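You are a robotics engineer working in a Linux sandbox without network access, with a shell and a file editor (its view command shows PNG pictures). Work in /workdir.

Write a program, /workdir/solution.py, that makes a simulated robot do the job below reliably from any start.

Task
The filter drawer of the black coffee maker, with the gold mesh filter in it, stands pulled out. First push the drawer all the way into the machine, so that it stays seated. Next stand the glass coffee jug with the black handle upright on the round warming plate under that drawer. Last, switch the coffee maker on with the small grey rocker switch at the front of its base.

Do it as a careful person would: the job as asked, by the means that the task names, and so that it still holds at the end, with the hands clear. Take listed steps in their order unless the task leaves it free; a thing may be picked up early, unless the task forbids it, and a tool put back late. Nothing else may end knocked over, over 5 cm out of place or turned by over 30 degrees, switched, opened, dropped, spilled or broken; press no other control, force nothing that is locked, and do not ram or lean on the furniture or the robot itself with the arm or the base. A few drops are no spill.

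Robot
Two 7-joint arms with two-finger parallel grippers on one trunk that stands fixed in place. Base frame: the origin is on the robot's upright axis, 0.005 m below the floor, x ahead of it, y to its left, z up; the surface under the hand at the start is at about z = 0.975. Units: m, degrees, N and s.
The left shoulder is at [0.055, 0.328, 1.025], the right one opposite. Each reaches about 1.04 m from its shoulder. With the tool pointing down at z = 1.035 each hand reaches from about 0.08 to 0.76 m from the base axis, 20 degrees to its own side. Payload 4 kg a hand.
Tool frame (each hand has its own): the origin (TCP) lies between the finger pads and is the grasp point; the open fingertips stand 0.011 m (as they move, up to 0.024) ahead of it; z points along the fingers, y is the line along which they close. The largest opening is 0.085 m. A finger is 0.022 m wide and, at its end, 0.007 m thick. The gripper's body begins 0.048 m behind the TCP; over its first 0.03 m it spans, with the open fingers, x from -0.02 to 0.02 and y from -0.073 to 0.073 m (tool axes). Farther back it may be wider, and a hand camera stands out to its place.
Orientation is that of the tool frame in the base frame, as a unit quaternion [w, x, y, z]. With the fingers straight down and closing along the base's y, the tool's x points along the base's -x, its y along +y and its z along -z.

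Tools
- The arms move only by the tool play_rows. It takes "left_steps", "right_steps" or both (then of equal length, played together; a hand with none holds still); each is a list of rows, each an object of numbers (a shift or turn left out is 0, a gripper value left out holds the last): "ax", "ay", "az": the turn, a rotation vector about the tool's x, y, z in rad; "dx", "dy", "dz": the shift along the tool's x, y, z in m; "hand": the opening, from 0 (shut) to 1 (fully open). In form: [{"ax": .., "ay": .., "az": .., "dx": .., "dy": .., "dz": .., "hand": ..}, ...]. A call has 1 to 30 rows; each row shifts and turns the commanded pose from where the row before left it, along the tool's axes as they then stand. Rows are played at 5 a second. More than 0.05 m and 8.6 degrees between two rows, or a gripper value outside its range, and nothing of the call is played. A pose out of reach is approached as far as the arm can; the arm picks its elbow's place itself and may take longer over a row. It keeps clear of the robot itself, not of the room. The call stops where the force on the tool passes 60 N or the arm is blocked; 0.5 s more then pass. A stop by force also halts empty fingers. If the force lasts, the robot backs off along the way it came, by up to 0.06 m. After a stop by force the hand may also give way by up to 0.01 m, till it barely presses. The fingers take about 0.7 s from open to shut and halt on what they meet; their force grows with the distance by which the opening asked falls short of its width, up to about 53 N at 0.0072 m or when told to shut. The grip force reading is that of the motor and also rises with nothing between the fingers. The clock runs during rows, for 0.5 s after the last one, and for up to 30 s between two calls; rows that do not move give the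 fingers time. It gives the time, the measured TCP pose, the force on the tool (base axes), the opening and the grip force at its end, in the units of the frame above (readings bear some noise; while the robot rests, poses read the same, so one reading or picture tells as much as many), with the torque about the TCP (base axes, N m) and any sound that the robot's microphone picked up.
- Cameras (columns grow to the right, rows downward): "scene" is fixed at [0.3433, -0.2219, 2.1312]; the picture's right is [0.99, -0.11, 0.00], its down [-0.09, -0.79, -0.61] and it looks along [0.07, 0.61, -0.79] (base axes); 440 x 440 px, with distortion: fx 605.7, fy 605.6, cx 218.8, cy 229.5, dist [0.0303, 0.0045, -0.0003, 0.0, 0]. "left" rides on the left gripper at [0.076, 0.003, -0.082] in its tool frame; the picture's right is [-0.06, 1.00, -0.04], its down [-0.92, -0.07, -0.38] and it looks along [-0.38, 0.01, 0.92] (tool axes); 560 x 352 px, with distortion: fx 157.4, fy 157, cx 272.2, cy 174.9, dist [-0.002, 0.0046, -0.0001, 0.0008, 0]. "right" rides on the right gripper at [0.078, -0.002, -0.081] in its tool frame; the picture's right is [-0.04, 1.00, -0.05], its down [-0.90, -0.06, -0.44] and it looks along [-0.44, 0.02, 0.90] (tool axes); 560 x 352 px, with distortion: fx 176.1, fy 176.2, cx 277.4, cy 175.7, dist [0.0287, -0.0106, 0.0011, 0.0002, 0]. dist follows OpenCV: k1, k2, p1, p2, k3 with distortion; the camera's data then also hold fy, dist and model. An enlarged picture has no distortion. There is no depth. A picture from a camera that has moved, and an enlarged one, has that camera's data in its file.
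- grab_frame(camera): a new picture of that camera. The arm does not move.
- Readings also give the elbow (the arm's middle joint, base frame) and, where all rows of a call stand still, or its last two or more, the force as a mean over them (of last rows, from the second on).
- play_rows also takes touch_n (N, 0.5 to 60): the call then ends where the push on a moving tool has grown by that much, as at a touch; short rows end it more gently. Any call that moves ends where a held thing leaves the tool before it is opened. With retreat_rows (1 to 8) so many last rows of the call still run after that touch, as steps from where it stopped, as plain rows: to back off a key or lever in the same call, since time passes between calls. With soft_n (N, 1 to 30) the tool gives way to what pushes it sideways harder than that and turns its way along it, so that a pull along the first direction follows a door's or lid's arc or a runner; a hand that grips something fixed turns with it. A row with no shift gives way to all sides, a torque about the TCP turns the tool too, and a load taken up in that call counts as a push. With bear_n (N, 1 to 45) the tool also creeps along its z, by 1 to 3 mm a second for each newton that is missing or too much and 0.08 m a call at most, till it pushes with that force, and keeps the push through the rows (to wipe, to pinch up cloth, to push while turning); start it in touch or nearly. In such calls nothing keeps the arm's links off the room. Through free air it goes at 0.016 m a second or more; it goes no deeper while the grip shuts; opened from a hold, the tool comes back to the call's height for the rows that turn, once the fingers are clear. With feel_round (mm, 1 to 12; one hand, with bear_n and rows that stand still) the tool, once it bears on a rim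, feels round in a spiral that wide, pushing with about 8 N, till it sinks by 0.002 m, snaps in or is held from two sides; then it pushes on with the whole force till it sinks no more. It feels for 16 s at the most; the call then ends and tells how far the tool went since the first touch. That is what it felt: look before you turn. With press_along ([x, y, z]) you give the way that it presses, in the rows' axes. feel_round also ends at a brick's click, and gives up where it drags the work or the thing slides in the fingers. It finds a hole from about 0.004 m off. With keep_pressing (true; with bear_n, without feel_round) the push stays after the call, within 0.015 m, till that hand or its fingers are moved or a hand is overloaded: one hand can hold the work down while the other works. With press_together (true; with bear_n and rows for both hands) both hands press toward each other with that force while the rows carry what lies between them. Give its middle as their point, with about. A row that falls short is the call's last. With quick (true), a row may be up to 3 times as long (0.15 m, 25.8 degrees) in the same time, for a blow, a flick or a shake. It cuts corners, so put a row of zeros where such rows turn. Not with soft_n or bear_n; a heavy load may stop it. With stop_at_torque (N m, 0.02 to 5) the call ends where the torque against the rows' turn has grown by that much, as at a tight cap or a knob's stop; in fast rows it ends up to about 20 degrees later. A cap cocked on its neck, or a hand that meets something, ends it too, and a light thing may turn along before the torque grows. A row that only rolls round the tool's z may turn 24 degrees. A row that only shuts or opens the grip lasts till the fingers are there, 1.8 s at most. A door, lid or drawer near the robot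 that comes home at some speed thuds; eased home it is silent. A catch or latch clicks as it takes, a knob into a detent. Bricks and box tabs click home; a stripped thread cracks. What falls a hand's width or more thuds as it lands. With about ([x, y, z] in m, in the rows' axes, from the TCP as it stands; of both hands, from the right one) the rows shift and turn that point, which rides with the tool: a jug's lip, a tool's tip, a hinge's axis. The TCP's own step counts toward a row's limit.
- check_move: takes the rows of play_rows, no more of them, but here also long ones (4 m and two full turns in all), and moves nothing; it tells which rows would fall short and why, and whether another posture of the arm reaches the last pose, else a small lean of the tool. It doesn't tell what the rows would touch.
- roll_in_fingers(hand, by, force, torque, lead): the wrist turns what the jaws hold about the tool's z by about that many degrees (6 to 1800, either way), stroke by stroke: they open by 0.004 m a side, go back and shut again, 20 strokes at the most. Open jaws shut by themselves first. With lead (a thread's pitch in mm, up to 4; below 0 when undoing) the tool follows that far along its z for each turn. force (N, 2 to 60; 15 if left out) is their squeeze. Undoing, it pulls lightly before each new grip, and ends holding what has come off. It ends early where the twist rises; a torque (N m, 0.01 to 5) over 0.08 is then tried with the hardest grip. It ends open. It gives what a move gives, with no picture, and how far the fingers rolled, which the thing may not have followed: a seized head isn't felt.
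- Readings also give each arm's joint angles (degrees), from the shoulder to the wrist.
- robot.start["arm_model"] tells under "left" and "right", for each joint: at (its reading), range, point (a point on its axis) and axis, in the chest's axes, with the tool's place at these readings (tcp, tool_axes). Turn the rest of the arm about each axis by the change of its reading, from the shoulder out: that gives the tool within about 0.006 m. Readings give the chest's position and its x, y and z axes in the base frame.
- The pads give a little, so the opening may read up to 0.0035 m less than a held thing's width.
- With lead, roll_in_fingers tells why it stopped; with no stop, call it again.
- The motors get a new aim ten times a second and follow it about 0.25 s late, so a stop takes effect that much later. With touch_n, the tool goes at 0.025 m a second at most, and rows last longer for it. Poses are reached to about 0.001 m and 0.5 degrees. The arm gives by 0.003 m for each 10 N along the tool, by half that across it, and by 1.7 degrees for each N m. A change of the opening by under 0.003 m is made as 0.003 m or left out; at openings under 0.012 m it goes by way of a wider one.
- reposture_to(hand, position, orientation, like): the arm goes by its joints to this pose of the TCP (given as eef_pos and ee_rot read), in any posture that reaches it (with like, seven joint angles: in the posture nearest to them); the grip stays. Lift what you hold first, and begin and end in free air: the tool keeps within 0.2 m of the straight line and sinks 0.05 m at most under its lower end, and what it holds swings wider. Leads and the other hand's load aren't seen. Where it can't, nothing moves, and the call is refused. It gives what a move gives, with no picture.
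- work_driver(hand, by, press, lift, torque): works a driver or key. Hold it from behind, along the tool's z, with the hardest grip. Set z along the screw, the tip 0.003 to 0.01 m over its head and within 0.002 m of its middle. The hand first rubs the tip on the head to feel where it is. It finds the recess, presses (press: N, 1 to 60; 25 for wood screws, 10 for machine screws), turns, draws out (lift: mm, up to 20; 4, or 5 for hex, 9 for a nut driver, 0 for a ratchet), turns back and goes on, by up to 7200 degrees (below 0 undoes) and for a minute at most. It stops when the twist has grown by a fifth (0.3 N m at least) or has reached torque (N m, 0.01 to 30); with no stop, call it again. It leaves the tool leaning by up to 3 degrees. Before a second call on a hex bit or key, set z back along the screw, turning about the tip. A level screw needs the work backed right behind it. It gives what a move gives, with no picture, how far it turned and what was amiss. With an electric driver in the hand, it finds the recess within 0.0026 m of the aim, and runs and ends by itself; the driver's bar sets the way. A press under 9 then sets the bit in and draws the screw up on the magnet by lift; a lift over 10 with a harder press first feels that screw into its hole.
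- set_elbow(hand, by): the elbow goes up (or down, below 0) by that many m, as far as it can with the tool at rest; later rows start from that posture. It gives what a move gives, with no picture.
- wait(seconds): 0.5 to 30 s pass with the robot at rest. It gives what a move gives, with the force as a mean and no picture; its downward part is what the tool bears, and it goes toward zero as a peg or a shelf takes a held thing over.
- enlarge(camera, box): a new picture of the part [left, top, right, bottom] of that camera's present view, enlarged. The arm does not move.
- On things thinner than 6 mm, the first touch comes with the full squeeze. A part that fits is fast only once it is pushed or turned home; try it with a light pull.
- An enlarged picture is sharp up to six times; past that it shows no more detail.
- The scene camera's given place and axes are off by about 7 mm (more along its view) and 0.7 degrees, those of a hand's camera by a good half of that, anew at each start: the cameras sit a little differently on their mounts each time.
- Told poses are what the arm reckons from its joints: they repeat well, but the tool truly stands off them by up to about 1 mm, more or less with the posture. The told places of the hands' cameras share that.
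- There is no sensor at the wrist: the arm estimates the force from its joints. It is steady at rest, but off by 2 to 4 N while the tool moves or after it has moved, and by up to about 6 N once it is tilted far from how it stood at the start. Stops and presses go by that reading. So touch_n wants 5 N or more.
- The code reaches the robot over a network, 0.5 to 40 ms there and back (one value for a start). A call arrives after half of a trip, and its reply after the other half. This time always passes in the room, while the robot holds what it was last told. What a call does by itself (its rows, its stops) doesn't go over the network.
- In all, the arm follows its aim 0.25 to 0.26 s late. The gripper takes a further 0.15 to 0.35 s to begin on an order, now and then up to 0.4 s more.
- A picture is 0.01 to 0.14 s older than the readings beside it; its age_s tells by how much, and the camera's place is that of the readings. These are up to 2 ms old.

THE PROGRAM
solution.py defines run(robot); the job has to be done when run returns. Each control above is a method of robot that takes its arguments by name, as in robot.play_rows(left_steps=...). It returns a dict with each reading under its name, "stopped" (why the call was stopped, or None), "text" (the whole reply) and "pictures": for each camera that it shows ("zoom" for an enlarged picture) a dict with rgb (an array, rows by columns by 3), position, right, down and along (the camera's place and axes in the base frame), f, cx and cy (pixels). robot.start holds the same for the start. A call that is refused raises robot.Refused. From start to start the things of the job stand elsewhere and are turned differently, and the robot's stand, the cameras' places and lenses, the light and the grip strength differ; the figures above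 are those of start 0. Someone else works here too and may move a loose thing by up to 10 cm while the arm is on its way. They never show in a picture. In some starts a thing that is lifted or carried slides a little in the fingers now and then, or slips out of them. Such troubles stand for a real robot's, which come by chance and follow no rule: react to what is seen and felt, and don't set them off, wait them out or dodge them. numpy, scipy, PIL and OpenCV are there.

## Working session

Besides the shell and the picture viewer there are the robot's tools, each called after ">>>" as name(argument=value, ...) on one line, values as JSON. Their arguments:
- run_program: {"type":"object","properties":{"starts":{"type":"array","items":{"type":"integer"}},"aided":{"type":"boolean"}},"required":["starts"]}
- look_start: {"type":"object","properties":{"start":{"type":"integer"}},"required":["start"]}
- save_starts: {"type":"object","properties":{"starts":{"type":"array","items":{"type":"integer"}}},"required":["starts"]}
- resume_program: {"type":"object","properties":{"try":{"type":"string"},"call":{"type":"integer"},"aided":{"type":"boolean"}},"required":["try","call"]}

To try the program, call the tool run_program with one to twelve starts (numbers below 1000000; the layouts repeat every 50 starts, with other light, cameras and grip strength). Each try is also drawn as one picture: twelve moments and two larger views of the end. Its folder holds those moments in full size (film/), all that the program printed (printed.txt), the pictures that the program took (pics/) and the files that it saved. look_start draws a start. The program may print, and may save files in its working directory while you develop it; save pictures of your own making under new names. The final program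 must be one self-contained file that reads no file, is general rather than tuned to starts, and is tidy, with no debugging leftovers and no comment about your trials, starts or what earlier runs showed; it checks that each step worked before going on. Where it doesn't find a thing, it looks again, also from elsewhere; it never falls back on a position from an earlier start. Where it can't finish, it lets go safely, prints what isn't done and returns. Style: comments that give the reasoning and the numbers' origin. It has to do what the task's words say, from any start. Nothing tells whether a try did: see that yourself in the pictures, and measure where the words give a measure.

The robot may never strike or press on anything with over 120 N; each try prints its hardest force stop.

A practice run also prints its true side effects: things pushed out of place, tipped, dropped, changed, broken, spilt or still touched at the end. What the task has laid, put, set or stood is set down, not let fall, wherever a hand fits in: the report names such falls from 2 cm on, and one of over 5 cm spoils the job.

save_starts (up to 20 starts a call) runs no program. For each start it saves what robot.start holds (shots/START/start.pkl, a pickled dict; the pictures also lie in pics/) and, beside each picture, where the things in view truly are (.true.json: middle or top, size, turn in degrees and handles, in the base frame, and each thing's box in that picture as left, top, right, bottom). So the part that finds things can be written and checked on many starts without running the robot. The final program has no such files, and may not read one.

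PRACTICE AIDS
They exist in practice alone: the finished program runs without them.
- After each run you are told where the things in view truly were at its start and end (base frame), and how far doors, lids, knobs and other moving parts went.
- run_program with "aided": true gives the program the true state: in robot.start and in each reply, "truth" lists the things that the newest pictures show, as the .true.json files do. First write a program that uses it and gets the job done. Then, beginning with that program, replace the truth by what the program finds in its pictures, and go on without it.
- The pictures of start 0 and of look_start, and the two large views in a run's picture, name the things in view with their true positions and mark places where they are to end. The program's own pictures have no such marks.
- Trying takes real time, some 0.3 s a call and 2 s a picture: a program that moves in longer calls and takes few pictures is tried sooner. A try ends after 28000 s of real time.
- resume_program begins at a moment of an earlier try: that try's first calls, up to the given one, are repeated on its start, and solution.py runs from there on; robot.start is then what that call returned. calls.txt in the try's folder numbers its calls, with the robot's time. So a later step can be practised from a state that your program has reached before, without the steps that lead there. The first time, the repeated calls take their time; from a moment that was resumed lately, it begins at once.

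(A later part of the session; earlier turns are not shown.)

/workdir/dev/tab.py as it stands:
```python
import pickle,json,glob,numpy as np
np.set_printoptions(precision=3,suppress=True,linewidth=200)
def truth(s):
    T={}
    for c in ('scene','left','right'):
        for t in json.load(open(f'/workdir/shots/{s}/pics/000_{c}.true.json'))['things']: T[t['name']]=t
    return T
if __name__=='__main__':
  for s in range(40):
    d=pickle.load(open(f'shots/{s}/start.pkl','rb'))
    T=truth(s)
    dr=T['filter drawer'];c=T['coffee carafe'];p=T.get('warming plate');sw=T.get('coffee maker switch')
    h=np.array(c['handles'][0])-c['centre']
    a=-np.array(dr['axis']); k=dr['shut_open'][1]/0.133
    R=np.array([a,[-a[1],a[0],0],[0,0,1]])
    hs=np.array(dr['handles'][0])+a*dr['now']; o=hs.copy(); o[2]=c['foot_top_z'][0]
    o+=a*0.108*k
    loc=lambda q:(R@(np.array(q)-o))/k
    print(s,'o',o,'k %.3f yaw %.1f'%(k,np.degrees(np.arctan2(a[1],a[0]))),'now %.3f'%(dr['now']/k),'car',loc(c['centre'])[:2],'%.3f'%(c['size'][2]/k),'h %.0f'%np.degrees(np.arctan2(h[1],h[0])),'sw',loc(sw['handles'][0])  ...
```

```bash
cd /workdir && cat src/p4_job.py
```

```text
class Mishap(Exception):
    """A try at moving the jug went wrong in a way that can be made good."""


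def grasp_at(position, yaw, pitch, thickness, cost):
    """A way to hold the jug: the hand's pose in the jug's frame, and the reverse."""
    hand = tool_pose(position, yaw, pitch)
    return SimpleNamespace(hand=hand, jug=inverse(hand), thickness=thickness, cost=cost)


def placing_grasps(scale):
    """On the handle's bend, which can't pivot between the pads as a straight bar can.

    Steeper than 58 degrees the hand would not pass under the drawer's handle.
    """
    return [grasp_at(scale * np.array((0.105, 0.0, 0.125)), 180, pitch,
                     2 * HANDLE_RADIUS * scale, 0.02 * (45 - pitch))
            for pitch in (45, 39, 30, 20)]


def turning_grasps(scale):
    """From above: on the handle's top bar or, where the hand has no room there, on the rim."""
    bar = [grasp_at(scale * np.array((0.084, 0.0, 0.14)), yaw, pitch,
                    2 * HANDLE_RADIUS * scale, 0.02 * (90 - pitch))
           for yaw in (0, 180) for pitch in (90, 70, 55)]
    rim = [grasp_at(point, 30 * i + side, pitch, 0.007 * scale, 3.0 + 0.05 * (90 - pitch))
           for i, point in enumerate(scale * ring(RIM_RADIUS, JUG_HEIGHT + 0.002, 12)) if i
           for side in (-90, 90) for pitch in (90, 65, 45)]
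    return bar + rim + placing_grasps(scale)


def squeezes(scale):
    """Ways to span the base's front edge, one fingertip on the base and one on the rocker."""
    found, spot = [], scale * np.array(ROCKER_SPOT)
    rolls = np.outer((-1, 1), range(50, 131, 10)).ravel()
    for yaw, pitch, roll in itertools.product(range(-8, 41, 8), (41, 47, 53, 59, 64), rolls):
        turn = Rotation.from_euler('ZYZ', (yaw, 90 + pitch, roll), degrees=True)
        across, closing, _ = turn.as_matrix().T
        closing = closing * np.sign(closing[2])         # from the lower finger to the upper
        leading = 0.011 * across * np.sign(across[0])   # the corner that meets the rocker
        hanging = -0.011 * across * np.sign(across[2])  # the corner that meets the base
        opening = (scale * BASE[1][2] - (spot - leading + hanging)[2]) / closing[2]
        upper_tip = spot - leading + opening * closing
        inset = (upper_tip + hanging)[0] - scale * BASE[0][0]  # of the foothold from the edge
        if 0.002 < inset < 0.019 * scale and closing[0] > 0.6:
            found.append(SimpleNamespace(
                pose=pose_of(upper_tip, turn), closing=closing, opening=opening,
                least=opening - (inset + 0.0005) / closing[0],
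                cost=2 * closing[1] ** 2 + 1000 * max(0.006 - inset, 0.0)))
    return found


class Job:
    STEPS = ('shut the filter drawer', 'stand the jug on the warming plate',
             'switch the coffee maker on')
    OPENING = 0.05  # leaves 18 mm on each side of the handle
    LIFT = 0.012    # how high the jug's foot is carried over what it crosses
    # Headings of the jug's handle, where 180 is straight out: before the base, and on the
    # plate with their costs. Around 195 the handle hangs over the hand's way to the switch.
    ENTRIES = (180, 195, 210, 225)
    HEADINGS = {172: 0.3, 180: 0.3, 187: 1.0, 195: 4.0, 203: 1.0, 210: 0.0}

    def __init__(self, robot):
        self.arm, self.idle_arm = Arm(robot, 'left'), Arm(robot, 'right')
        self.scene = Scene()
        self.done = 0
        self.hold = None  # the hand's pose in the frame of the jug that it holds
        self.dead_ends = []  # poses of the jug from which there was no way onto the plate
        self.trail = []   # the poses that the held jug has been carried through

    # ---- getting about and looking

    def routes(self):
        return Routes(self.arm, self.idle_arm, self.scene)

    def travel(self, *poses, **options):
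        if not self.arm.move(*poses, **options):
            raise Mishap(self.arm.reply['stopped'])

    def go(self, plan):
        """Go along the way that plan() gives, to the end of its approach; None if there is none.

        Where the arm does not take the posture that was foreseen, the plan is made anew.
        """
        for _ in range(6):
            way, first = plan(), 1
            if way is None:
                break
            if way.swing:
                index, joints = way.swing
                self.travel(*way.poses[1:index])
                first = index + 1
                if not (self.arm.reposture(way.poses[index], joints)
                        and self.arm.reaches(way.poses[first:])):
                    continue
            index, joints = way.arrival
            self.travel(*way.poses[first:index])
            if index is None or not self.arm.strayed(joints):
                return way
        return None

    def view(self, target, distance, yaw, dip):
        """Bring the camera as near to that view of the target as there is room for."""
        def viewpoint(way):
            far, aside, steeper = way.change
            heading = self.scene.yaw + yaw + aside
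            eye = backed(tool_pose(target, heading, dip + steeper), distance + far)[:3]
            # 17 degrees above the tool's axis is the middle of what the fingers leave in view.
            pose = tool_pose(eye, heading, dip + steeper + 17)
            return np.r_[place(pose, -self.arm.camera), pose[3:]]

        changes = list(itertools.product((0.0, 0.05), (0, -15, 15, -30, 30), (0, -12, 12, -24)))
        def plan():
            routes = self.routes().branch('change', changes, lambda c: np.abs(c) @ (20, 0.04, 0.08))
            return routes.approach(viewpoint, self.arm.opening).best()

        if self.go(plan):
            self.arm.grip(FULL_OPENING)

    def press(self, direction, depth, force):
        """Push on by millimetres till the push has grown by that force, or to that depth."""
        before = self.arm.read('contact_force')
        for _ in range(round(depth / 0.001)):
            going = self.arm.nudge(0.001 * np.asarray(direction))
            if not going or (before - self.arm.read('contact_force')) @ direction > force:
                return True
        return False

    def bear_down(self, free, force, floor):
        """Raise or lower the hand, not under the floor, till it bears down with that force.

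        `free` is the force as it was read in free air.
        """
        for _ in range(20):
            missing = force - (self.arm.read('contact_force') - free)[2]
            # Reaching out like this the arm gives by 0.6 mm or more for each newton.
            sink = min(np.clip(4e-4 * missing, -0.005, 0.005), self.arm.pose[2] - floor)
            if abs(sink) < 0.001 or not self.arm.nudge((0, 0, -sink)):
                break

    def survey(self, outward, pitch):
        """Look for the machine from above the shoulder, where nothing unseen can be in the way."""
        side = 1 if self.arm.side == 'left' else -1

        def lookout(way):  # the wrist is 0.31 m behind the TCP
            return backed(tool_pose(way.wrist * (1, side, 1), outward * side, pitch), -0.31)

        def plan():
            # Straight up first: the fingers may begin beside the jug or in its mouth.
            routes = self.routes().extend(lambda way: raised(way.poses[0], 1.22), FULL_OPENING)
            wrists = corners(((0.08, 0.25, 1.56), (0.13, 0.2, 1.62)))
            routes = routes.branch('wrist', wrists, lambda wrist: 20 * np.abs(wrist - wrists[0]).sum())
            swung = routes.swing(lookout, FULL_OPENING)
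            routes.extend(lookout, FULL_OPENING).ways += swung.ways
            return routes.best()

        return self.go(plan) is not None and self.scene.find_machine(self.arm)

    def find_machine(self):
        for outward, pitch, _ in itertools.product((10, -25), (41, 52), 'lr'):
            if self.survey(outward, pitch):
                break
            self.arm, self.idle_arm = self.idle_arm, self.arm
        else:
            raise GiveUp('the coffee maker was not found')
        plate = self.scene.machine[:3]
        if np.linalg.norm(self.idle_arm.points[1] - plate) < np.linalg.norm(self.arm.points[1] - plate):
            self.arm, self.idle_arm = self.idle_arm, self.arm
            self.survey(0, 41)

    def inspect_drawer(self):
        self.view(self.scene.point(-0.1, -0.02, 0.15), 0.4, 25, 28)
        self.scene.see_machine(self.arm)

    def find_jug(self):
        scene = self.scene
        guess = None if scene.jug is None else scene.jug[:3]
        scene.jug = None
        if not scene.find_jug(self.arm):
            for x, yaw, dip in ((-0.28, 10, 68), (-0.12, 20, 45), (-0.38, 30, 70), (-0.25, 45, 55)):
                self.view(scene.point(x, -0.02, 0.08), 0.32, yaw, dip)
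                if scene.find_jug(self.arm):
                    break
            else:
                raise GiveUp('the jug was not found standing upright')

    # ---- the drawer

    def pushing_pose(self, way, opening):
        """The shut fingertips on the front of the drawer when it is that far open.

        The fingers pass 4 mm over the drawer's handle, so they can't slip when they bear down.
        """
        scene = self.scene
        yaw, pitch = np.radians((way.yaw, way.pitch))
        (front, _, _), (bar_x, _, bar_z) = DRAWER_FRONT[0], np.mean(PULL, 0)
        # A little to the right, toward the middle of the machine's footprint.
        bar = scene.point(bar_x - opening, -0.012, bar_z)
        # 0.011 and 0.007 are a finger's half width and thickness, 0.0055 is the bar's radius.
        over_bar = bar + (0, 0, (0.011 + 0.0055 * scene.scale) / np.cos(pitch) + 0.004)
        ahead = (scene.scale * (front - bar_x) - 0.007 * np.sin(yaw)) / np.cos(yaw)
        reach = (ahead - 0.011 * np.sin(pitch)) / np.cos(pitch)
        return backed(tool_pose(over_bar, scene.yaw + way.yaw, way.pitch), tip_reach(0.0) - reach)

    def plan_pushing(self):
        opening = self.scene.drawer
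        routes = self.routes().branch('yaw', (0, 10, 20, 30), lambda yaw: 0.03 * yaw)
        routes = routes.branch('pitch', (45, 38, 30, 20), lambda pitch: 0.03 * abs(38 - pitch))
        routes = routes.approach(lambda way: backed(self.pushing_pose(way, opening), 0.06), 0.0)
        routes.extend(lambda way: self.pushing_pose(way, opening), 0.0, touching=True)
        routes.obstacles = self.scene.obstacles(0.0)
        return routes.extend(lambda way: self.pushing_pose(way, 0.0), 0.0, touching=True).best()

    def push_drawer(self, way):
        arm, inward = self.arm, self.scene.inward
        self.travel(backed(self.pushing_pose(way, self.scene.drawer), 0.01), touch_n=10)
        free, seat = arm.read('contact_force'), self.pushing_pose(way, 0.0)
        for _ in range(50):
            push, left = (free - arm.read('contact_force')) @ inward, (seat - arm.pose)[:3] @ inward
            if left < 0.003 or push > 40:
                break
            balance = (0.28 * push + 0.5) / (0.02 + left)
            self.bear_down(free, np.clip(min(balance, 5 * (push - 3)), 0, 35), seat[2] - 0.012)
            arm.nudge(0.004 * inward)
        self.press(inward, 0.012, 5.0)
        self.bear_down(free, 0, seat[2] - 0.012)
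        arm.move(backed(shifted(arm.pose, (0, 0, 0.015)), 0.06), speed=0.05)

    def shut_drawer(self):
        self.inspect_drawer()
        for _ in range(3):
            self.arm.grip(0.0)
            way = self.go(self.plan_pushing)
            if way is None:
                raise GiveUp('the hand has no way to the drawer')
            self.push_drawer(way)
            self.inspect_drawer()
            if self.scene.drawer < 0.004:
                return
        raise GiveUp('the drawer does not stay shut')

    # ---- the jug

    def routes_to_jug(self, grasps):
        """Ways to take the jug with one of those grasps and to lift it."""
        def taking(way):
            return compose(way.jug, way.grasp.hand)

        routes = self.routes().branch('jug', [self.scene.jug])
        routes = routes.branch('grasp', grasps, lambda grasp: grasp.cost)
        routes = routes.approach(lambda way: backed(taking(way), 0.06), self.OPENING)
        routes.extend(taking, self.OPENING, touching=True).keep(200)
        return self.carried(routes, lambda way: shifted(way.jug, (0, 0, self.LIFT)))

    def carried(self, routes, jug):
        return routes.extend(lambda way: compose(jug(way), way.grasp.hand), self.OPENING, carrying=True)

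    def lifted_jug(self, spot, heading):
        return np.r_[self.scene.point(*spot) + (0, 0, self.LIFT), self.scene.yaw + heading, 0, 0]

    def placing_stations(self, way):
        """The jug's poses on its way in: low before the base, raised there, and over the plate."""
        x, y, z = self.scene.local(way.jug[:3])
        # At -0.18 the belly is still 2 cm before the base.
        return [self.lifted_jug((max(x, -0.22), np.clip(y, -0.05, 0.01), z), way.entry),
                self.lifted_jug((max(x, -0.18), 0, PLATE_Z), way.entry),
                self.lifted_jug((0, 0, PLATE_Z), way.heading)]

    def plan_placing(self):
        routes = self.routes_to_jug(placing_grasps(self.scene.scale)).branch('entry', self.ENTRIES)
        routes = routes.branch('heading', self.HEADINGS, self.HEADINGS.get)
        for i in range(3):
            self.carried(routes, lambda way: self.placing_stations(way)[i])
        return routes.best()

    def staging_poses(self):
        """Lifted poses from which the jug could be put in, and what that would cost.

        They are found backward: by taking the jug off the plate in thought.
        """
        routes = self.routes().branch('heading', self.HEADINGS, self.HEADINGS.get)
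        routes = routes.branch('grasp', placing_grasps(self.scene.scale), lambda grasp: grasp.cost)
        routes = routes.swing(
            lambda way: compose(self.lifted_jug((0, 0, PLATE_Z), way.heading), way.grasp.hand),
            self.OPENING, imagined=True).keep(40).branch('entry', self.ENTRIES)
        self.carried(routes, lambda way: self.lifted_jug((-0.18, 0, PLATE_Z), way.entry)).keep(60)
        routes = routes.branch('spot', list(itertools.product(
            (-0.18, -0.22, -0.27, -0.33), (-0.05, -0.02, 0.01), (0.0,))))
        for way in routes.ways:
            way.jug = shifted(self.lifted_jug(way.spot, way.entry), (0, 0, -self.LIFT))
        self.carried(routes, lambda way: self.placing_stations(way)[0])
        self.carried(routes, lambda way: shifted(way.jug, (0, 0, self.LIFT)))
        routes.extend(lambda way: backed(way.poses[-1], 0.07), self.OPENING, carrying=True)
        best = {}
        for way in routes.keep(None).ways:
            if all(extent(difference(way.jug, jug), 0.015, 10) > 1 for jug in self.dead_ends):
                best.setdefault(way.entry, way)
        return {tuple(shifted(way.jug, (0, 0, self.LIFT))): way.cost for way in best.values()}

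    def turning_stations(self, way):
        """The jug's poses: where it has room to turn, half turned, turned, and over its goal."""
        pivot = self.lifted_jug(way.pivot, 0)[:3]
        spin, spot = way.turn
        return [np.r_[position, way.jug[3] + part * spin, 0, 0] for position, part in
                ((pivot, 0.0), (pivot, 0.5), (pivot, 1.0), (pivot if spot is None else spot, 1.0))]

    def plan_turning(self):
        """Stand the jug where it can be put in from; failing that, turn it part of the way."""
        jug, stagings = self.scene.jug, self.staging_poses()
        routes = self.routes_to_jug(turning_grasps(self.scene.scale)).branch('turn', [(0.0, None)])
        routes = routes.branch('pivot', ((-0.27, -0.05, 0), (-0.27, 0, 0), (-0.35, -0.03, 0), (-0.2, -0.03, 0)))
        self.carried(routes, lambda way: self.turning_stations(way)[0]).keep(300)
        for rest in (0, 50, 110):
            turns = {}
            for staging, cost in stagings.items():
                short = wrap(staging[3] - jug[3])
                for whole in (short, short - np.copysign(360, short)):
                    if abs(whole) >= 1.3 * rest:
                        spin = whole - np.copysign(rest, whole)
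                        turns.setdefault((spin, None if rest else staging[:3]), 2 * cost)
            turned = routes.branch('turn', turns, turns.get)
            for i in (1, 2, 3):
                self.carried(turned, lambda way: self.turning_stations(way)[i])
            way = turned.extend(lambda way: backed(way.poses[-1], 0.05), self.OPENING, carrying=True).best()
            if way is not None:
                return way
        return None

    def take_jug(self, way):
        scene, arm = self.scene, self.arm
        if not scene.see_jug(arm):
            raise Mishap('the jug has been moved')
        self.trail = [scene.jug]
        self.travel(compose(scene.jug, way.grasp.hand), touch_n=10)
        arm.grip(0.0)
        if abs(arm.opening - way.grasp.thickness) > 0.004:
            raise Mishap('the fingers missed the jug')
        self.hold = way.grasp.hand
        self.carry(shifted(scene.jug, (0, 0, self.LIFT)))
        self.check_hold()

    def carry(self, jug, **options):
        self.travel(compose(jug, self.hold), speed=0.08, **options)
        self.trail.append(jug)

    def check_hold(self):
        self.scene.jug = compose(self.arm.pose, inverse(self.hold))
        if self.scene.see_held_jug(self.arm):
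            self.hold = compose(inverse(self.scene.jug), self.arm.pose)

    def set_down(self):
        if self.arm.nudge((0, 0, 0.005 - self.LIFT), speed=0.01, touch_n=7):
            self.press((0, 0, -1), 0.012, 3.5)
        self.scene.jug = compose(self.arm.pose, inverse(self.hold))

    def release(self):
        self.arm.grip(self.OPENING)
        self.hold, self.trail = None, []
        self.arm.move(backed(self.arm.pose, 0.06), speed=0.08)

    def place_jug(self, way):
        self.take_jug(way)
        before, raised, over = self.placing_stations(way)
        self.carry(before)
        self.carry(raised)
        self.check_hold()
        self.carry(raised)
        self.carry(over, touch_n=8)

    def turn_jug(self, way):
        self.take_jug(way)
        for station in self.turning_stations(way):
            self.carry(station)
        self.check_hold()
        self.carry(station)

    def let_go(self):
        """End a hold safely: the jug goes back the way it came and is set down."""
        if self.hold is not None and self.arm.opening > 0.003:
            self.arm.move(*(compose(jug, self.hold) for jug in self.trail[:0:-1]), speed=0.08)
            self.set_down()
        if self.trail:
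            self.release()

    def jug_on_plate(self):
        x, y, z = self.scene.local(self.scene.jug[:3])
        return np.hypot(x, y) < 0.012 and z > PLATE_Z / 2

    def stand_jug(self):
        for _ in range(6):
            self.find_jug()
            if self.jug_on_plate():
                return
            try:
                self.arm.grip(self.OPENING)
                way = self.go(self.plan_placing)
                if way is not None:
                    self.place_jug(way)
                else:
                    self.dead_ends.append(self.scene.jug)
                    way = self.go(self.plan_turning)
                    if way is None:
                        raise GiveUp('the hand has no way to take the jug')
                    self.turn_jug(way)
                self.set_down()
                self.release()
            except Mishap as mishap:
                print(f'Trying again: {mishap}')
                self.let_go()
        raise GiveUp('the jug could not be brought onto the plate')

    # ---- the switch

    def inspect_switch(self):
        self.view(self.scene.point(-0.09, -0.01, 0.04), 0.25, 20, 38)
        self.scene.see_switch(self.arm)

    def squeezing_pose(self, way, wider, height=0.0):
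        """The upper fingertip that high over its foothold, the lower one that far off the rocker."""
        squeeze = way.squeeze
        opening = squeeze.opening + wider
        pose = shifted(squeeze.pose, (0, 0, height) - squeeze.closing * opening / 2)
        return compose(self.scene.machine, backed(pose, tip_reach(opening)))

    def plan_switching(self):
        routes = self.routes().branch('squeeze', squeezes(self.scene.scale), lambda option: option.cost)
        routes = routes.approach(lambda way: backed(self.squeezing_pose(way, 0.008, 0.005), 0.07), 0.04)
        return routes.extend(lambda way: self.squeezing_pose(way, 0.008), 0.04, touching=True).best()

    def squeeze_rocker(self, way):
        """Press the rocker by closing the fingers, while the upper one pins the machine down."""
        arm, contact = self.arm, way.squeeze.opening
        closing = rotation(self.scene.machine).apply(way.squeeze.closing)
        for _ in range(2):
            self.travel(self.squeezing_pose(way, 0.008, 0.005), touch_n=10)
        free, floor = arm.read('contact_force'), arm.pose[2] - 0.014
        for wider in (0.004, 0.0, -0.004, -0.008, -0.012):
            self.bear_down(free, 24, floor)
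            before = arm.opening
            if arm.read('grip_force') < 45:
                arm.grip(max(contact + wider, way.squeeze.least))
            if arm.opening < contact - 0.007:
                break
            pose = shifted(arm.pose, closing * (before - arm.opening) / 2)
            fingers = rotation(pose).apply((0, 0, 1))
            rock = np.cross(fingers, closing) * 1.5 * (wider < 0)
            lever = closing * arm.opening / 2 + fingers * tip_reach(arm.opening)
            arm.move(changed(pose, np.r_[np.cross(lever, np.radians(rock)), rock]))
        self.bear_down(free, 0, floor)
        arm.move(backed(arm.pose, 0.06))

    def switch_on(self):
        self.inspect_switch()
        for _ in range(3):
            self.arm.grip(0.04)
            way = self.go(self.plan_switching)
            if way is None:
                raise GiveUp('the hand has no way to the switch')
            self.arm.grip(way.squeeze.opening + 0.008)
            self.scene.see_switch(self.arm)
            self.squeeze_rocker(way)
            self.inspect_switch()
            if self.scene.rocker > 8:
                return
        raise GiveUp('the rocker does not go over')


def run(robot):
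    job = Job(robot)
    try:
        job.find_machine()
        for step in (job.shut_drawer, job.stand_jug, job.switch_on):
            step()
            job.done += 1
    except (GiveUp, Mishap, robot.Refused) as reason:
        job.let_go()
        print(f'Not done: {"; ".join(job.STEPS[job.done:])} ({reason}).')
```

```bash
cd /workdir && cat dev/logger.py dev/pv.py dev/t_fit.py dev/t_jug.py dev/lv.py dev/tr.py; ls runs | tail -40; ls
```

```text
# ---- practice logging
import pickle, time
np.set_printoptions(precision=1, suppress=True, linewidth=200)
LOG, TR, TRUTH, JOB = [], [], {}, []
def true_state(T):
    dr = T['filter drawer']; c = T['coffee carafe']
    a = -np.array(dr['axis']); a /= np.linalg.norm(a)
    k = dr['shut_open'][1] / 0.133
    if 'warming plate' in T:
        k = (dr['handles'][0][2] - T['warming plate']['top'][2]) / 0.235
    o = np.array(dr['handles'][0]) + a * (dr['now'] + 0.108 * k); o[2] -= 0.278 * k
    h = c['yaw'] - 90; d = np.array([np.cos(np.radians(h)), np.sin(np.radians(h)), 0])
    jug = np.r_[(np.array(c['centre']) - 0.0235 * k * d)[:2], c['foot_top_z'][0], h, 0, 0]
    sw = T.get('coffee maker switch', {'now': -12})['now']
    return np.r_[o, np.degrees(np.arctan2(a[1], a[0])), 0, 0], k, dr['now'] / k, jug, sw
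import sys
class Tap:
    """The robot, noting every picture."""
    def __init__(s, robot): s.robot = robot; TRUTH.update({t['name']: t for t in robot.start.get('truth', [])})
    def __getattr__(s, name): return getattr(s.robot, name)
    def enlarge(s, camera, box):
        r = s.robot.enlarge(camera=camera, box=box); f = sys._getframe(1); arm = f.f_locals['arm']
        names = []
        while f is not None and len(names) < 6: names.append(f.f_code.co_name); f = f.f_back
        seen = {t['name']: t for t in r.get('truth', [])}; TRUTH.update(seen)
        LOG.append(dict(name='<'.join(names[1:]), side=camera, pic=r['pictures']['zoom'], pose=arm.pose, opening=arm.opening, T=dict(TRUTH), seen=list(seen), box=box,
                        prior=(JOB[0].scene.estimate.values.copy(), JOB[0].scene.estimate.covariance.copy()), clock=arm.reply['clock']))
        return r
_init = Job.__init__
def init(self, robot): _init(self, robot); JOB[:] = [self]
Job.__init__ = init
_play = Arm.play
def play(self, rows, **o):
    q0, pose0 = self.joints, self.pose
    r = _play(self, rows, **o)
    if not r: print('STOP', self.reply['stopped'][:60], end='; ')
    TR.append(dict(pose=self.pose, q=self.joints, q0=q0, pose0=pose0, F=self.read('contact_force'), M=self.read('wrist_torque'), w=self.opening, gf=self.read('grip_force'), rows=rows, heard=self.reply.get('heard'), clock=self.reply['clock'], T={t['name']: t for t in self.reply.get('truth', []) if 'coffee' in t['name'] or 'drawer' in t['name']}))
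    return r
Arm.play = play
_run = run
def run(robot):
    try: _run(Tap(robot))
    finally: pickle.dump(dict(start=robot.start, log=LOG, tr=TR), open('log.pkl', 'wb'))
"""Perception bench on logged pictures."""
import sys,pickle,types,glob,cv2,numpy as np,warnings,time
sys.path.insert(0,'/workdir/dev')
from lg import show,bright,upright
from types import SimpleNamespace as NS
np.set_printoptions(precision=2,suppress=True,linewidth=200)
S=types.ModuleType('S')
for f in ('p0_head','p1_geom','p2_arm','p3_sight'): exec(compile(open(f'/workdir/src/{f}.py').read(),f'/workdir/src/{f}.py','exec'),S.__dict__)
a=open('/workdir/dev/aided_scene.py').read(); exec(a[a.index('def true_state'):a.index('class Scene')])
def load(run): return pickle.load(open(f'/workdir/runs/{run}/log.pkl','rb'))
def picture(D,l):
    arm=NS(lens=D['start']['pictures'][l['side']],side=l['side'],pose=l['pose'],opening=l['opening'],robot=NS(enlarge=lambda **k:{'pictures':{'zoom':l['pic']}}))
    return S.Picture(arm)
def set_truth(E,l,sd=0.0):
    m,k,d,j,r=true_state(l['T']); E.assume('machine',S.shifted(m,(0,0,-0.975*k)),np.array((1,1,1,200,0,0))*sd); E.assume('scale',k,2*sd); E.assume('drawer',d,0); E.assume('rocker',r,0)
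    E.assume('jug',S.shifted(j,(0,0,-m[2])),np.array((1,1,0,600,0,0))*sd)
def overlay(E,P,parts,sc=2,name='',marks=None,g=0.55):
    M=E.marks(P,parts) if marks is None else marks; im=bright(P.data,sc,g)
    if marks is None or 'pads' not in parts:
        nan=cv2.resize(np.isnan(M.level).astype(np.uint8),im.shape[1::-1],interpolation=0); cv2.drawContours(im,cv2.findContours(nan,cv2.RETR_LIST,1)[0],-1,(255,120,0),1)
    for i,(p,s) in enumerate(zip(P.pixels(P.data,M.points),M.shades)):
        c={-1:(0,255,0),0:(0,255,255),1:(255,0,255)}[s]
        if hasattr(M,'met') and M.met[i]<0.5: c=(0,0,255)
        cv2.circle(im,tuple(int(v) for v in ((p+0.5)*sc-0.5)*16),14,c,-1,cv2.LINE_AA,4)
    return upright(im,P.data,name)
RUNS=[r.split('/')[-2] for r in sorted(glob.glob('/workdir/runs/*/log.pkl')) if r.split('/')[-2][:3] in ('011','012','016','017','018','021','022')]
def calibrated(D):
    E=S.Estimate()
    for l in [l for l in D['log'] if l['name']=='pads' and l['opening']>0.08][:3]: E.fit(picture(D,l),['pads'])
    return E
def truth_sheet(items,cols=2,sc=1.4,parts=('machine','drawer','rocker','jug')):
    ims=[]
    for r,name,n in items:
        D=load(r); E=calibrated(D); l=[l for l in D['log'] if l['name']==name][n]; set_truth(E,l); ims.append(overlay(E,picture(D,l),parts,sc,f'{r} {name}'))
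    show(ims,cols)
def ba_sheet(items,cols=2,sc=1.4):
    import ba; ba.build(); mounts=pickle.load(open('/workdir/dev/mounts.pkl','rb')); ims=[]
    for r,name,n in items:
        D=load(r); E=S.Estimate(); E.values[:12]=mounts[r.split('_')[1]]; l=[l for l in D['log'] if l['name']==name][n]; set_truth(E,l); ims.append(overlay(E,picture(D,l),ba.parts_of(l),sc,f'{r} {name}'))
    show(ims,cols)
S.Estimate.machine_pose=lambda self:self.pose('machine')
def replay_arm(D,*ls):
    it=iter(ls); l=ls[0]; a=S.Arm(NS(start=D['start']),l['side'])
    return NS(lens=a.lens,camera=a.camera,camera_axes=a.camera_axes,side=l['side'],pose=l['pose'],opening=l['opening'],robot=NS(enlarge=lambda **k:{'pictures':{'zoom':next(it)['pic']}}))
SHARES=[]
_acc=S.Scene.accept
def _accept(self,fit,*checks): SHARES.append([round(float(fit.share(p)),2) for p in checks]); self.last=fit; return _acc(self,fit,*checks)
S.Scene.accept=_accept
def pmap(f,items):
    from multiprocessing import Pool
    with Pool(2) as p: return p.map(f,items,1)
LATEST=list({r.split('_')[1]:r for r in RUNS}.values())
"""Single-picture fits from a disturbed truth: error statistics by kind of picture."""
from pv import *
MP=S.MACHINE_PARTS
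def local_err(E,l):
    m,k,d,j,r=true_state(l['T']); M=E.machine_pose(); e=S.place(S.inverse(m),S.place(M,E['scale']*np.array((-0.09,0,0.04))))-k*np.array((-0.09,0,0.04))
    J=S.shifted(E['jug'],(0,0,M[2]))
    return np.r_[e*1e3,M[3]-m[3],(E['drawer']-d)*1e3,E['rocker']-r,np.linalg.norm(J[:2]-j[:2])*1e3,S.wrap(J[3]-j[3])]
def one(r):
    L=(D:=load(r))['log']; rng=np.random.default_rng(1); out=[]
    if r>'023': E0=S.Estimate(); E0.fit(picture(D,L[0]),['pads']); items=[('whole',L[2])]*6
    else:
        E0=calibrated(D); items=[(l['name'],l) for l in L if l['name'] in('base','drawer','sw_base','jug_zoom','jug_near')]
    for name,l in items:
        E=S.copy.deepcopy(E0); set_truth(E,l); parts=MP
        if 'jug' in name:
            if 'coffee carafe' not in l['seen']: continue
            sd=np.array((0.004,0.004,0.001,5,0,0)); E.assume('jug',E['jug']+sd*rng.normal(size=6),sd); parts=S.JUG_PARTS
        else:
            sd=np.array((0.005,0.005,0.001,1.5,0,0)); E.assume('machine',E['machine']+sd*rng.normal(size=6),sd); E.assume('drawer',E['drawer']+0.004*rng.normal(),0.004)
        P=picture(D,l); E.fit(P,MP+S.JUG_PARTS if 'jug' in name else MP); out.append((name,r,np.r_[local_err(E,l),E.share(parts)]))
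    return out
if __name__=='__main__':
    from multiprocessing import Pool
    with Pool(2) as p: R=sum(p.map(one,list({r.split('_')[1]:r for r in RUNS}.values())+sorted(p.split('/')[-2] for p in glob.glob('/workdir/runs/02[45]*/log.pkl')),1),[])
    np.set_printoptions(precision=1)
    for name in sorted({n for n,_,_ in R}):
        A=np.array([e for n,_,e in R if n==name]); c=[6,7] if 'jug' in name else [0,1,3]+[4]*(name in('drawer','whole'))
        print(f'{name:9s}',len(A),*(np.percentile(np.abs(A[:,c]),q,axis=0) for q in (50,90,100)),'share %.2f %.2f %.2f'%tuple(np.percentile(A[:,-1],(0,10,50))))
from t_fit import *
def one(r):
    L=(D:=load(r))['log']; E0=calibrated(D); out=[]; rng=np.random.default_rng(0)
    for i,l in enumerate(L[:-1]):
        sc=S.Scene(); sc.estimate=S.copy.deepcopy(E0); set_truth(sc.estimate,l,0.001)
        if l['name'] in('jug_any','jug_search') and L[i+1]['name']=='jug_zoom':
            on=sc.estimate['jug'][2]>0.02; ok=sc.find_jug(replay_arm(D,l,L[i+1])); out.append((l['name']+'_plate'*int(on),r,i,ok,np.r_[local_err(sc.last,L[i+1])[6:],SHARES[-1]]))
        if l['name'] in('jug_near','jug_zoom'):
            for far in (0.003,0.03,0.07):
                set_truth(sc.estimate,l,0.001); sc.jug_known=True; a=rng.uniform(0,6.3); sc.expect_jug(S.shifted(sc.jug,far*np.array((np.cos(a),np.sin(a),0))))
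                ok=sc.see_jug(replay_arm(D,l)); out.append((f"{l['name']}{far}",r,i,ok,np.r_[local_err(sc.last,l)[6:],SHARES[-1]]))
    return out
if __name__=='__main__':
    R=sum(pmap(one,LATEST),[])
    for name in sorted({x[0] for x in R}):
        X=[x for x in R if x[0]==name]; A=np.array([x[4] for x in X]); ok=np.array([x[3] for x in X]); right=(A[:,0]<8)&(np.abs(A[:,1])<8)
        print(name,len(X),'right&ok',(ok&right).sum(),'right&no',(~ok&right).sum(),'WRONG&ok',(ok&~right).sum(),'share right',np.sort(A[right,2:].min(1))[:4],'wrong',np.sort(A[~right,2:].min(1))[-4:])
        for x,o,g in zip(X,ok,right):
            if (o and not g) or ('search' in name and not o): print('    ',*x[1:])
import sys,pickle,cv2,numpy as np
sys.path.insert(0,'/workdir/dev')
from lg import show,bright,upright
def load(run): return pickle.load(open(f'/workdir/runs/{run}/log.pkl','rb'))
if __name__=='__main__':
    L=load(sys.argv[1])['log']; cols=int(sys.argv[2]); sc=float(sys.argv[3])
    idx=[int(i) for i in sys.argv[4:]] or range(len(L))
    print([(i,l['name']) for i,l in enumerate(L)])
    show([upright(bright(L[i]['pic'],sc),L[i]['pic'],f"{i} {L[i]['name']}") for i in idx],cols)
import sys; sys.path.insert(0,'/workdir/dev')
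from fake import S,np
from lv import load
D=load(sys.argv[1]); m,k,*_=S.true_state(D['log'][3]['T']); R=S.rotation(m).inv()
for i,t in list(enumerate(D['tr']))[int(sys.argv[2]):int(sys.argv[3]) if len(sys.argv)>3 else None]:
    c=S.place(S.inverse(m),S.place(t['pose'],(-0.011,0,S.tip_reach(t['w']))))/k*1000
    T=t['T']; sw=T.get('coffee maker switch',{})
    print(i,len(t['rows']),c.round(1),'g%.0f w%.1f'%(t.get('gf',0),t['w']*1e3),R.apply(-t['F']).round(1),R.apply(-t['M']).round(2)[1],T.get('filter drawer',{}).get('now'),sw.get('now'),(S.place(S.inverse(m),sw['pivot'])/k*1000).round() if sw else '',t['heard'] or '')
016_start13
016_start27
017_start13
017_start15
017_start18
017_start31
017_start63
017_start8
018_start0
018_start13
019_start0
020_start0
021_start13
021_start27
022_start1
022_start13
022_start19
022_start24
022_start37
022_start6
023_start12
023_start13
023_start17
023_start21
023_start24
023_start30
023_start31
023_start34
023_start37
023_start5
023_start6
023_start8
024_start5
025_start13
025_start17
025_start24
025_start30
025_start37
025_start6
025_start8
dev
pics
runs
shots
solution.py
src
start0
```

```bash
cd /workdir && cat dev/aided_scene.py dev/fake.py dev/*.sh
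```

```text
import pickle, time
np.set_printoptions(precision=3, suppress=True, linewidth=200)
LOG = []
def true_state(T):
    dr = T['filter drawer']; c = T['coffee carafe']
    a = -np.array(dr['axis']); a /= np.linalg.norm(a)
    k = dr['shut_open'][1] / 0.133
    if 'warming plate' in T:
        k = (dr['handles'][0][2] - T['warming plate']['top'][2]) / 0.235
    o = np.array(dr['handles'][0]) + a * (dr['now'] + 0.108 * k); o[2] -= 0.278 * k
    h = c['yaw'] - 90; d = np.array([np.cos(np.radians(h)), np.sin(np.radians(h)), 0])
    jug = np.r_[(np.array(c['centre']) - 0.0235 * k * d)[:2], c['foot_top_z'][0], h, 0, 0]
    sw = T.get('coffee maker switch', {'now': -12})['now']
    return np.r_[o, np.degrees(np.arctan2(a[1], a[0])), 0, 0], k, dr['now'] / k, jug, sw

class Scene:
    def __init__(s): s.machine = np.zeros(6); s.jug = None; s.T = {}; s.rocker = -12
    @property
    def yaw(s): return s.machine[3]
    @property
    def inward(s): return rotation(s.machine).apply((1, 0, 0))
    def point(s, *p): return place(s.machine, s.scale * np.array(p, float))
    def local(s, p): return place(inverse(s.machine), p) / s.scale
    def obstacles(s):
        if not s.machine.any(): return np.array(UNSEEN)
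        out = np.array(((s.drawer, 0, 0), (0, 0, 0)))
        boxes = [BASE, COLUMN, TANK, HEAD, DRAWER_FRONT - out, PULL - out, *KITCHEN]
        return s.scale * np.array(boxes + [JUG_ZONE] * (s.jug is None))
    def jug_obstacle(s):
        if s.jug is None: return np.zeros((0, 4))
        b = jug_balls(s.scale); return np.c_[place(s.jug, b[:, :3]), b[:, 3]]
    def shot(s, arm, name, pts=None):
        c0 = arm.robot.start['pictures'][arm.side]
        if not hasattr(arm.robot, 'enlarge'): s.T = arm.robot.truth(); return
        p0 = pose_of(arm.robot.start[arm.side + '_eef_pos'], Rotation.from_quat(np.roll(arm.robot.start[arm.side + '_ee_rot'], -1)))
        box = [0, 0, 560, 352]
        if pts is not None:
            d = (place(p0, place(inverse(arm.pose), pts)) - c0['position']) @ np.array([c0['right'], c0['down'], c0['along']]).T
            uv = np.clip(c0['f'] * d[:, :2] / np.maximum(d[:, 2:], 0.01) + (c0['cx'], c0['cy']), 0, (560, 352))
            sz = np.array((560, 352)); sc = np.clip((np.ptp(uv, axis=0) / sz).max() * 1.1, 1 / 6, 1)
            lo = np.clip((uv.min(0) + uv.max(0)) / 2 - sc * sz / 2, 0, sz - sc * sz)
            box = [int(v) for v in np.r_[lo, lo + sc * sz]]
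        r = arm.robot.enlarge(camera=arm.side, box=box)
        if not s.T: s.T = {t['name']: t for t in arm.robot.start['truth']}
        seen = {t['name']: t for t in r['truth']}; s.T.update(seen)
        LOG.append(dict(name=name, side=arm.side, pic=r['pictures']['zoom'], pose=arm.pose, opening=arm.opening, T=dict(s.T), seen=list(seen), box=box))
    def corners(s, box, pad=0.012): return s.point(*[c for c in itertools.product(*(np.array(box) + ((-pad,), (pad,))).T)])
    def set_machine(s): s.machine, s.scale, s.drawer, _, s.rocker = true_state(s.T)
    def pads(s, arm):
        w = arm.opening; t = tip_reach(w)
        s.shot(arm, 'pads', place(arm.pose, list(itertools.product((-0.015, 0.015), (-w / 2 - 0.015, w / 2 + 0.015), (t - 0.04, t + 0.006)))))
    def find_machine(s, arm):
        s.shot(arm, 'survey'); s.set_machine(); s.see_machine(arm); return True
    def see_machine(s, arm):
        s.shot(arm, 'base', s.corners(((-0.1, -0.158, 0), (0.08, 0.078, 0.043))))
        s.shot(arm, 'drawer', s.corners(((-0.115 - s.drawer, -0.08, 0.233), (-0.08, 0.078, 0.34))))
        s.pads(arm); s.set_machine()
    def jugshot(s, arm, name):
        b = s.jug_obstacle(); s.shot(arm, name, np.r_[b[:, :3], place(s.jug, ring(0.07, 0.0, 8)), place(s.jug, ring(0.075, 0.15, 8))])
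    def find_jug(s, arm):
        if not getattr(s, 'viewed', False): s.shot(arm, 'jug_any'); s.viewed = True; j = true_state(s.T)[3]
        else: s.shot(arm, 'jug_search'); s.viewed = False; j = true_state(s.T)[3]
        if s.viewed and s.local(j[:3])[2] < 0.02 and not getattr(s, 'known', False): return False
        s.known = True; s.viewed = False
        s.jug = j; s.jugshot(arm, 'jug_zoom'); return True
    def see_jug(s, arm):
        s.jugshot(arm, 'jug_near'); j = true_state(s.T)[3]
        ok = extent(difference(j, s.jug), 0.01, 8) < 1; s.jug = j
        if not ok: s.known = False
        return ok
    def see_held_jug(s, arm):
        s.jugshot(arm, 'jug_held'); s.pads(arm); c = s.T['coffee carafe']
        if LOG: print('w %.1f %.0fN tilt' % (1e3 * arm.opening, arm.read('grip_force')), c['tilt'], 'z %.0f' % (1e3 * (c['foot_top_z'][0] - s.machine[2])), end='; ')
        return False
    def see_switch(s, arm):
        s.shot(arm, 'sw_full')
        s.shot(arm, 'sw_base', s.corners(((-0.1, -0.158, 0), (0.0, 0.078, 0.043))))
        s.shot(arm, 'switch', s.corners(((-0.1, -0.06, 0), (-0.09, 0.02, 0.043)), 0.005)); s.set_machine()

_press = Job.press
def press(self, direction, depth, force):
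    before = self.arm.read('contact_force'); F = []
    for _ in range(round(depth / 0.001)):
        going = self.arm.nudge(0.001 * np.asarray(direction)); F.append((before - self.arm.read('contact_force')) @ direction)
        if not going or F[-1] > force: break
    if hasattr(self.arm.robot, 'enlarge'): print('press', len(F), np.round(F[-7 if direction[2] > 0.1 else -3:], 1))
    return F[-1] > force
Job.press = press
_best = Routes.best
def best(self):
    self.keep(25); w = _best(self)
    if w is None: print('no way', len(self.ways), end='; '); return w
    i = [x is w for x in self.ways].index(True)
    d = {k: v for k, v in vars(w).items() if k in ('change', 'yaw', 'pitch', 'entry', 'heading')}
    if hasattr(w, 'turn'): d['spot'] = w.turn[1] or self.scene.point(*w.pivot); w.spin = w.turn[0]
    if hasattr(w, 'grasp'): d['g'] = (round(w.grasp.thickness * 1000), round(w.grasp.hand[3]), round(wrap(w.grasp.hand[5] - 90).item()))
    if hasattr(w, 'squeeze'): d['g'] = (np.round(w.squeeze.pose[3:]), w.squeeze.closing.round(2), round(w.squeeze.opening * 1e3))
    if hasattr(w, 'spin'): d['spin'] = round(float(w.spin))
    if 'spot' in d: d['spot'] = self.scene.local(d['spot'])[:2]; d['to'] = round(float((w.jug[3] + w.spin - self.scene.yaw) % 360))
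    if i or w.cost > 2 or 'g' in d: print('way', i, '%.1f' % w.cost, 'swing' if w.swing else '', *d.values())
    return w
Routes.best = best
GAPS = []; TR = []
_play = Arm.play
def play(self, rows, **o):
    q0, pose0 = self.joints, self.pose
    r = _play(self, rows, **o); sc = JOB[0].scene
    if not r: print('STOP', self.reply['stopped'][:90])
    if sc.machine.any() and LOG:
        TR.append(dict(pose=self.pose, q=self.joints, q0=q0, pose0=pose0, F=self.read('contact_force'), M=self.read('wrist_torque'), w=self.opening, gf=self.read('grip_force'), rows=rows, heard=self.reply.get('heard'), clock=self.reply['clock'], T={t['name']: t for t in self.reply['truth'] if 'coffee' in t['name'] or 'drawer' in t['name']}))
        b = self.balls(self.joints[None], np.zeros((0, 4)))[0]; b[:, :3] = place(inverse(sc.machine), b[:, :3])
        GAPS.append(box_gaps(b, sc.scale * np.array(KITCHEN)).min() + 0.015)
    return r
Arm.play = play
JOB = []
_init = Job.__init__
def init(self, robot): _init(self, robot); JOB[:] = [self]
Job.__init__ = init
_run = run
def run(robot):
    try: _run(robot)
    finally:
        if GAPS: print('least link gap %.3f' % min(GAPS))
        if LOG: pickle.dump(dict(start=robot.start, log=LOG, tr=TR), open('log.pkl', 'wb'))
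"""Offline kinematic stand-in for the robot, to test the planner."""
import sys,pickle,time,io,contextlib,numpy as np
sys.path.insert(0,'/workdir/dev')
from tab import truth
src=''.join(open('/workdir/'+f).read() for f in ('src/p0_head.py','src/p1_geom.py','src/p2_arm.py','src/p4_job.py','dev/aided_scene.py'))
import types; S=types.ModuleType('S'); exec(compile(src,'S','exec'),S.__dict__)
S.Job.bear_down=lambda *a:None
class Fake:
    class Refused(Exception): pass
    def __init__(s,n,jug=None):
        s.start=pickle.load(open(f'/workdir/shots/{n}/start.pkl','rb')); s.now=dict(s.start); s.T=truth(n)
        s.arms={k:S.Arm(s,k) for k in('left','right')}
        s.m,s.k,_,s.jug,_=S.true_state(s.T); s.hold=None
        if jug is not None: s.jug=np.r_[S.place(s.m,s.k*np.r_[jug[:2],0]),s.m[3]+jug[2],0,0]
    def truth(s):
        h=np.radians(s.jug[3]); c=s.T['coffee carafe']
        c.update(centre=s.jug[:3]+0.0235*s.k*np.array([np.cos(h),np.sin(h),0]),yaw=s.jug[3]+90,foot_top_z=[s.jug[2],0]); return s.T
    def reposture_to(s,hand,position,orientation,like):
        a=s.arms[hand]; a.reply=s.now; s.gap(a,np.linspace(a.joints,np.radians(like),20))
        s.now=dict(s.now); s.now.update({hand+'_eef_pos':position,hand+'_ee_rot':orientation,hand+'_joint angles':like}); return s.now
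    def gap(s,a,q):
        b=a.balls(q,S.hand_balls(a.opening)[1]); b[...,:3]=S.place(S.inverse(s.m),b[...,:3]); g=S.box_gaps(b,s.k*np.array(S.KITCHEN))
        if g.min()<s.least[0]: s.least=(round(g.min(),3),[int(x) for x in np.unravel_index(g.argmin(),g.shape)[1:]])
    least=(1,0)
    def check_move(s,**k): return {'text':''}
    def play_rows(s,left_steps=None,right_steps=None,**o):
        side='left' if left_steps else 'right'; a=s.arms[side]; a.reply=s.now; p=a.pose; q=a.joints[None]; w=a.opening
        for r in left_steps or right_steps:
            g=lambda *k:[r.get(x,0) for x in k]
            assert np.linalg.norm(g('dx','dy','dz'))<=0.05 and np.degrees(np.linalg.norm(g('ax','ay','az')))<8.6
            p=S.compose(p,S.pose_of(g('dx','dy','dz'),S.Rotation.from_rotvec(g('ax','ay','az'))))
            q,ok=a.follow(q,p[None])
            if not ok[0]: q,ok=a.follow(q,p[None])
            if not ok[0]: print('SHORT',p,np.degrees(q).round())
            s.gap(a,q)
            tip=S.place(S.inverse(s.m),S.place(p,(0,0,0.024)))/s.k
            dr=s.T['filter drawer']
            if abs(tip[2]-0.285)<0.02 and abs(tip[1])<0.03 and tip[0]>-0.099:
                dr['handles']=[np.array(dr['handles'][0])-np.array(dr['axis'])*dr['now']]; dr['now']=0
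            if tip[2]<0.048 and tip[0]>-0.112: s.T['coffee maker switch']={'now':12}
            if s.hold is not None: s.jug=S.compose(p,s.hold)
            if 'hand' in r:
                w=r['hand']*0.085; s.hold=None
                l=S.place(S.inverse(s.jug),p[:3])/s.k
                if w==0 and np.hypot(*l[:2])<0.11 and 0.1<l[2]<0.16:
                    s.hold=S.compose(S.inverse(p),s.jug); w=s.k*(0.007 if np.hypot(*l[:2])<0.07 else 0.014)
                elif w>0: s.jug[2]=s.m[2]+(0.043*s.k if s.jug[2]>s.m[2]+0.02 else 0)
        s.now=dict(s.now); s.now.update({side+'_eef_pos':p[:3],side+'_ee_rot':np.roll(S.rotation(p).as_quat(),1),side+'_joint angles':np.degrees(q[0]),side+'_gripper_width':w,'stopped':None})
        return s.now
def one(a):
    n,jug=a; o=io.StringIO(); t=time.time()
    with contextlib.redirect_stdout(o): f=Fake(n,jug); j=S.compose(S.inverse(f.m),f.jug); S.run(f)
    return f'== {n} jug {j[:2]/f.k} {j[3]:.0f}  {time.time()-t:.0f}s {f.least[0]} {f.least[1]} '+o.getvalue().replace('no way 0;','-').replace('\n',' | ')+'\n'
def case(n):
    n=int(n)
    if n<40: return n,None
    r=np.random.default_rng(n)
    while True:
        j=np.array([r.uniform(-0.39,-0.17),r.uniform(-0.08,0.048),r.uniform(-180,180)]); h=j[:2]+0.115*np.array([np.cos(np.radians(j[2])),np.sin(np.radians(j[2]))])
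        if h[1]<0.12 and h[0]<-0.094 and h[1]>-0.18: return n%40,j
if __name__=='__main__':
    from multiprocessing import Pool
    with Pool(2) as P:
        for r in P.imap(one,[case(n) for n in sys.argv[1:]]): print(r,end='',flush=True)
#!/bin/bash
cd /workdir; OMP_NUM_THREADS=1 timeout 400 python3 dev/fake.py "$@" > /tmp/f.txt;  sed 's/way 0 //g; s/Not done:[^(]*/ND/' /tmp/f.txt | cut -c1-230
#!/bin/bash
cd /workdir; OMP_NUM_THREADS=1 timeout 560 python3 dev/fake.py "$@" > /tmp/f.txt
python3 - "$@" <<'P'
import re,sys,collections
L=open('/tmp/f.txt').read().splitlines(); F=collections.defaultdict(list); T=collections.Counter(); rim=0
for n,l in zip(sys.argv[1:],L):
    m=re.search(r'Not done.*\((.*)\)\.',l)
    if m: F[m[1]].append(n)
    t=re.findall(r'\] \((\d+), ',l); T[len(t)]+=1; rim+=any(int(x)<9 for x in t)
print(len(L),'turns',sorted(T.items()),'rim',rim,'max s',max(int(re.search(r'(\d+)s ',l)[1]) for l in L),'SHORT',sum('SHORT' in l for l in L))
for k,v in F.items(): print(k,len(v),*v)
P
#!/bin/bash
cd /workdir; cat src/p0_head.py src/p1_geom.py src/p2_arm.py src/p4_job.py dev/aided_scene.py "$@" > solution.py
```

```bash
cd /workdir/dev && export OMP_NUM_THREADS=1 && time timeout 550 python3 t_jug.py
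```

```text
jug_any 25 right&ok 23 right&no 0 WRONG&ok 1 share right [0.77 0.77 0.81 0.83] wrong [0.32 0.8 ]
     017_start8 18 True [14.61 -0.2   0.8   0.88]
jug_any_plate 17 right&ok 16 right&no 0 WRONG&ok 0 share right [0.88 0.88 0.88 0.89] wrong [0.54]
jug_near0.003 47 right&ok 47 right&no 0 WRONG&ok 0 share right [0.77 0.78 0.8  0.8 ] wrong []
jug_near0.03 47 right&ok 6 right&no 1 WRONG&ok 2 share right [0.64 0.76 0.82 0.85] wrong [0.66 0.67 0.69 0.71]
     012_start5 23 True [14.   -3.13  0.69  0.76]
     017_start31 20 True [ 9.61 -3.45  0.71  0.77]
jug_near0.07 47 right&ok 0 right&no 0 WRONG&ok 0 share right [] wrong [0.54 0.55 0.58 0.59]
jug_search 22 right&ok 22 right&no 0 WRONG&ok 0 share right [0.72 0.77 0.77 0.79] wrong []
jug_zoom0.003 64 right&ok 64 right&no 0 WRONG&ok 0 share right [0.76 0.76 0.77 0.78] wrong []
jug_zoom0.03 64 right&ok 19 right&no 3 WRONG&ok 9 share right [0.37 0.47 0.61 0.71] wrong [0.76 0.76 0.79 0.82]
     018_start0 26 True [20.94 -0.95  0.76  0.78]
     022_start37 43 True [12.24 -0.24  0.71  0.79]
     011_start39 33 True [14.24  2.25  0.75  0.8 ]
     012_start12 26 True [19.5  -0.08  0.76  0.83]
     021_start27 26 True [22.34  1.28  0.82  0.86]
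     017_start18 44 True [10.42  0.33  0.74  0.79]
     017_start8 30 True [12.82  1.84  0.74  0.8 ]
     022_start1 26 True [21.13 -1.    0.73  0.8 ]
     022_start6 26 True [23.69 -4.29  0.79  0.81]
jug_zoom0.07 64 right&ok 0 right&no 0 WRONG&ok 1 share right [] wrong [0.63 0.67 0.67 0.69]
     022_start6 26 True [ 62.82 -11.16   0.69   0.74]
real	1m36.383s
user	3m4.418s
sys	0m3.289s
```

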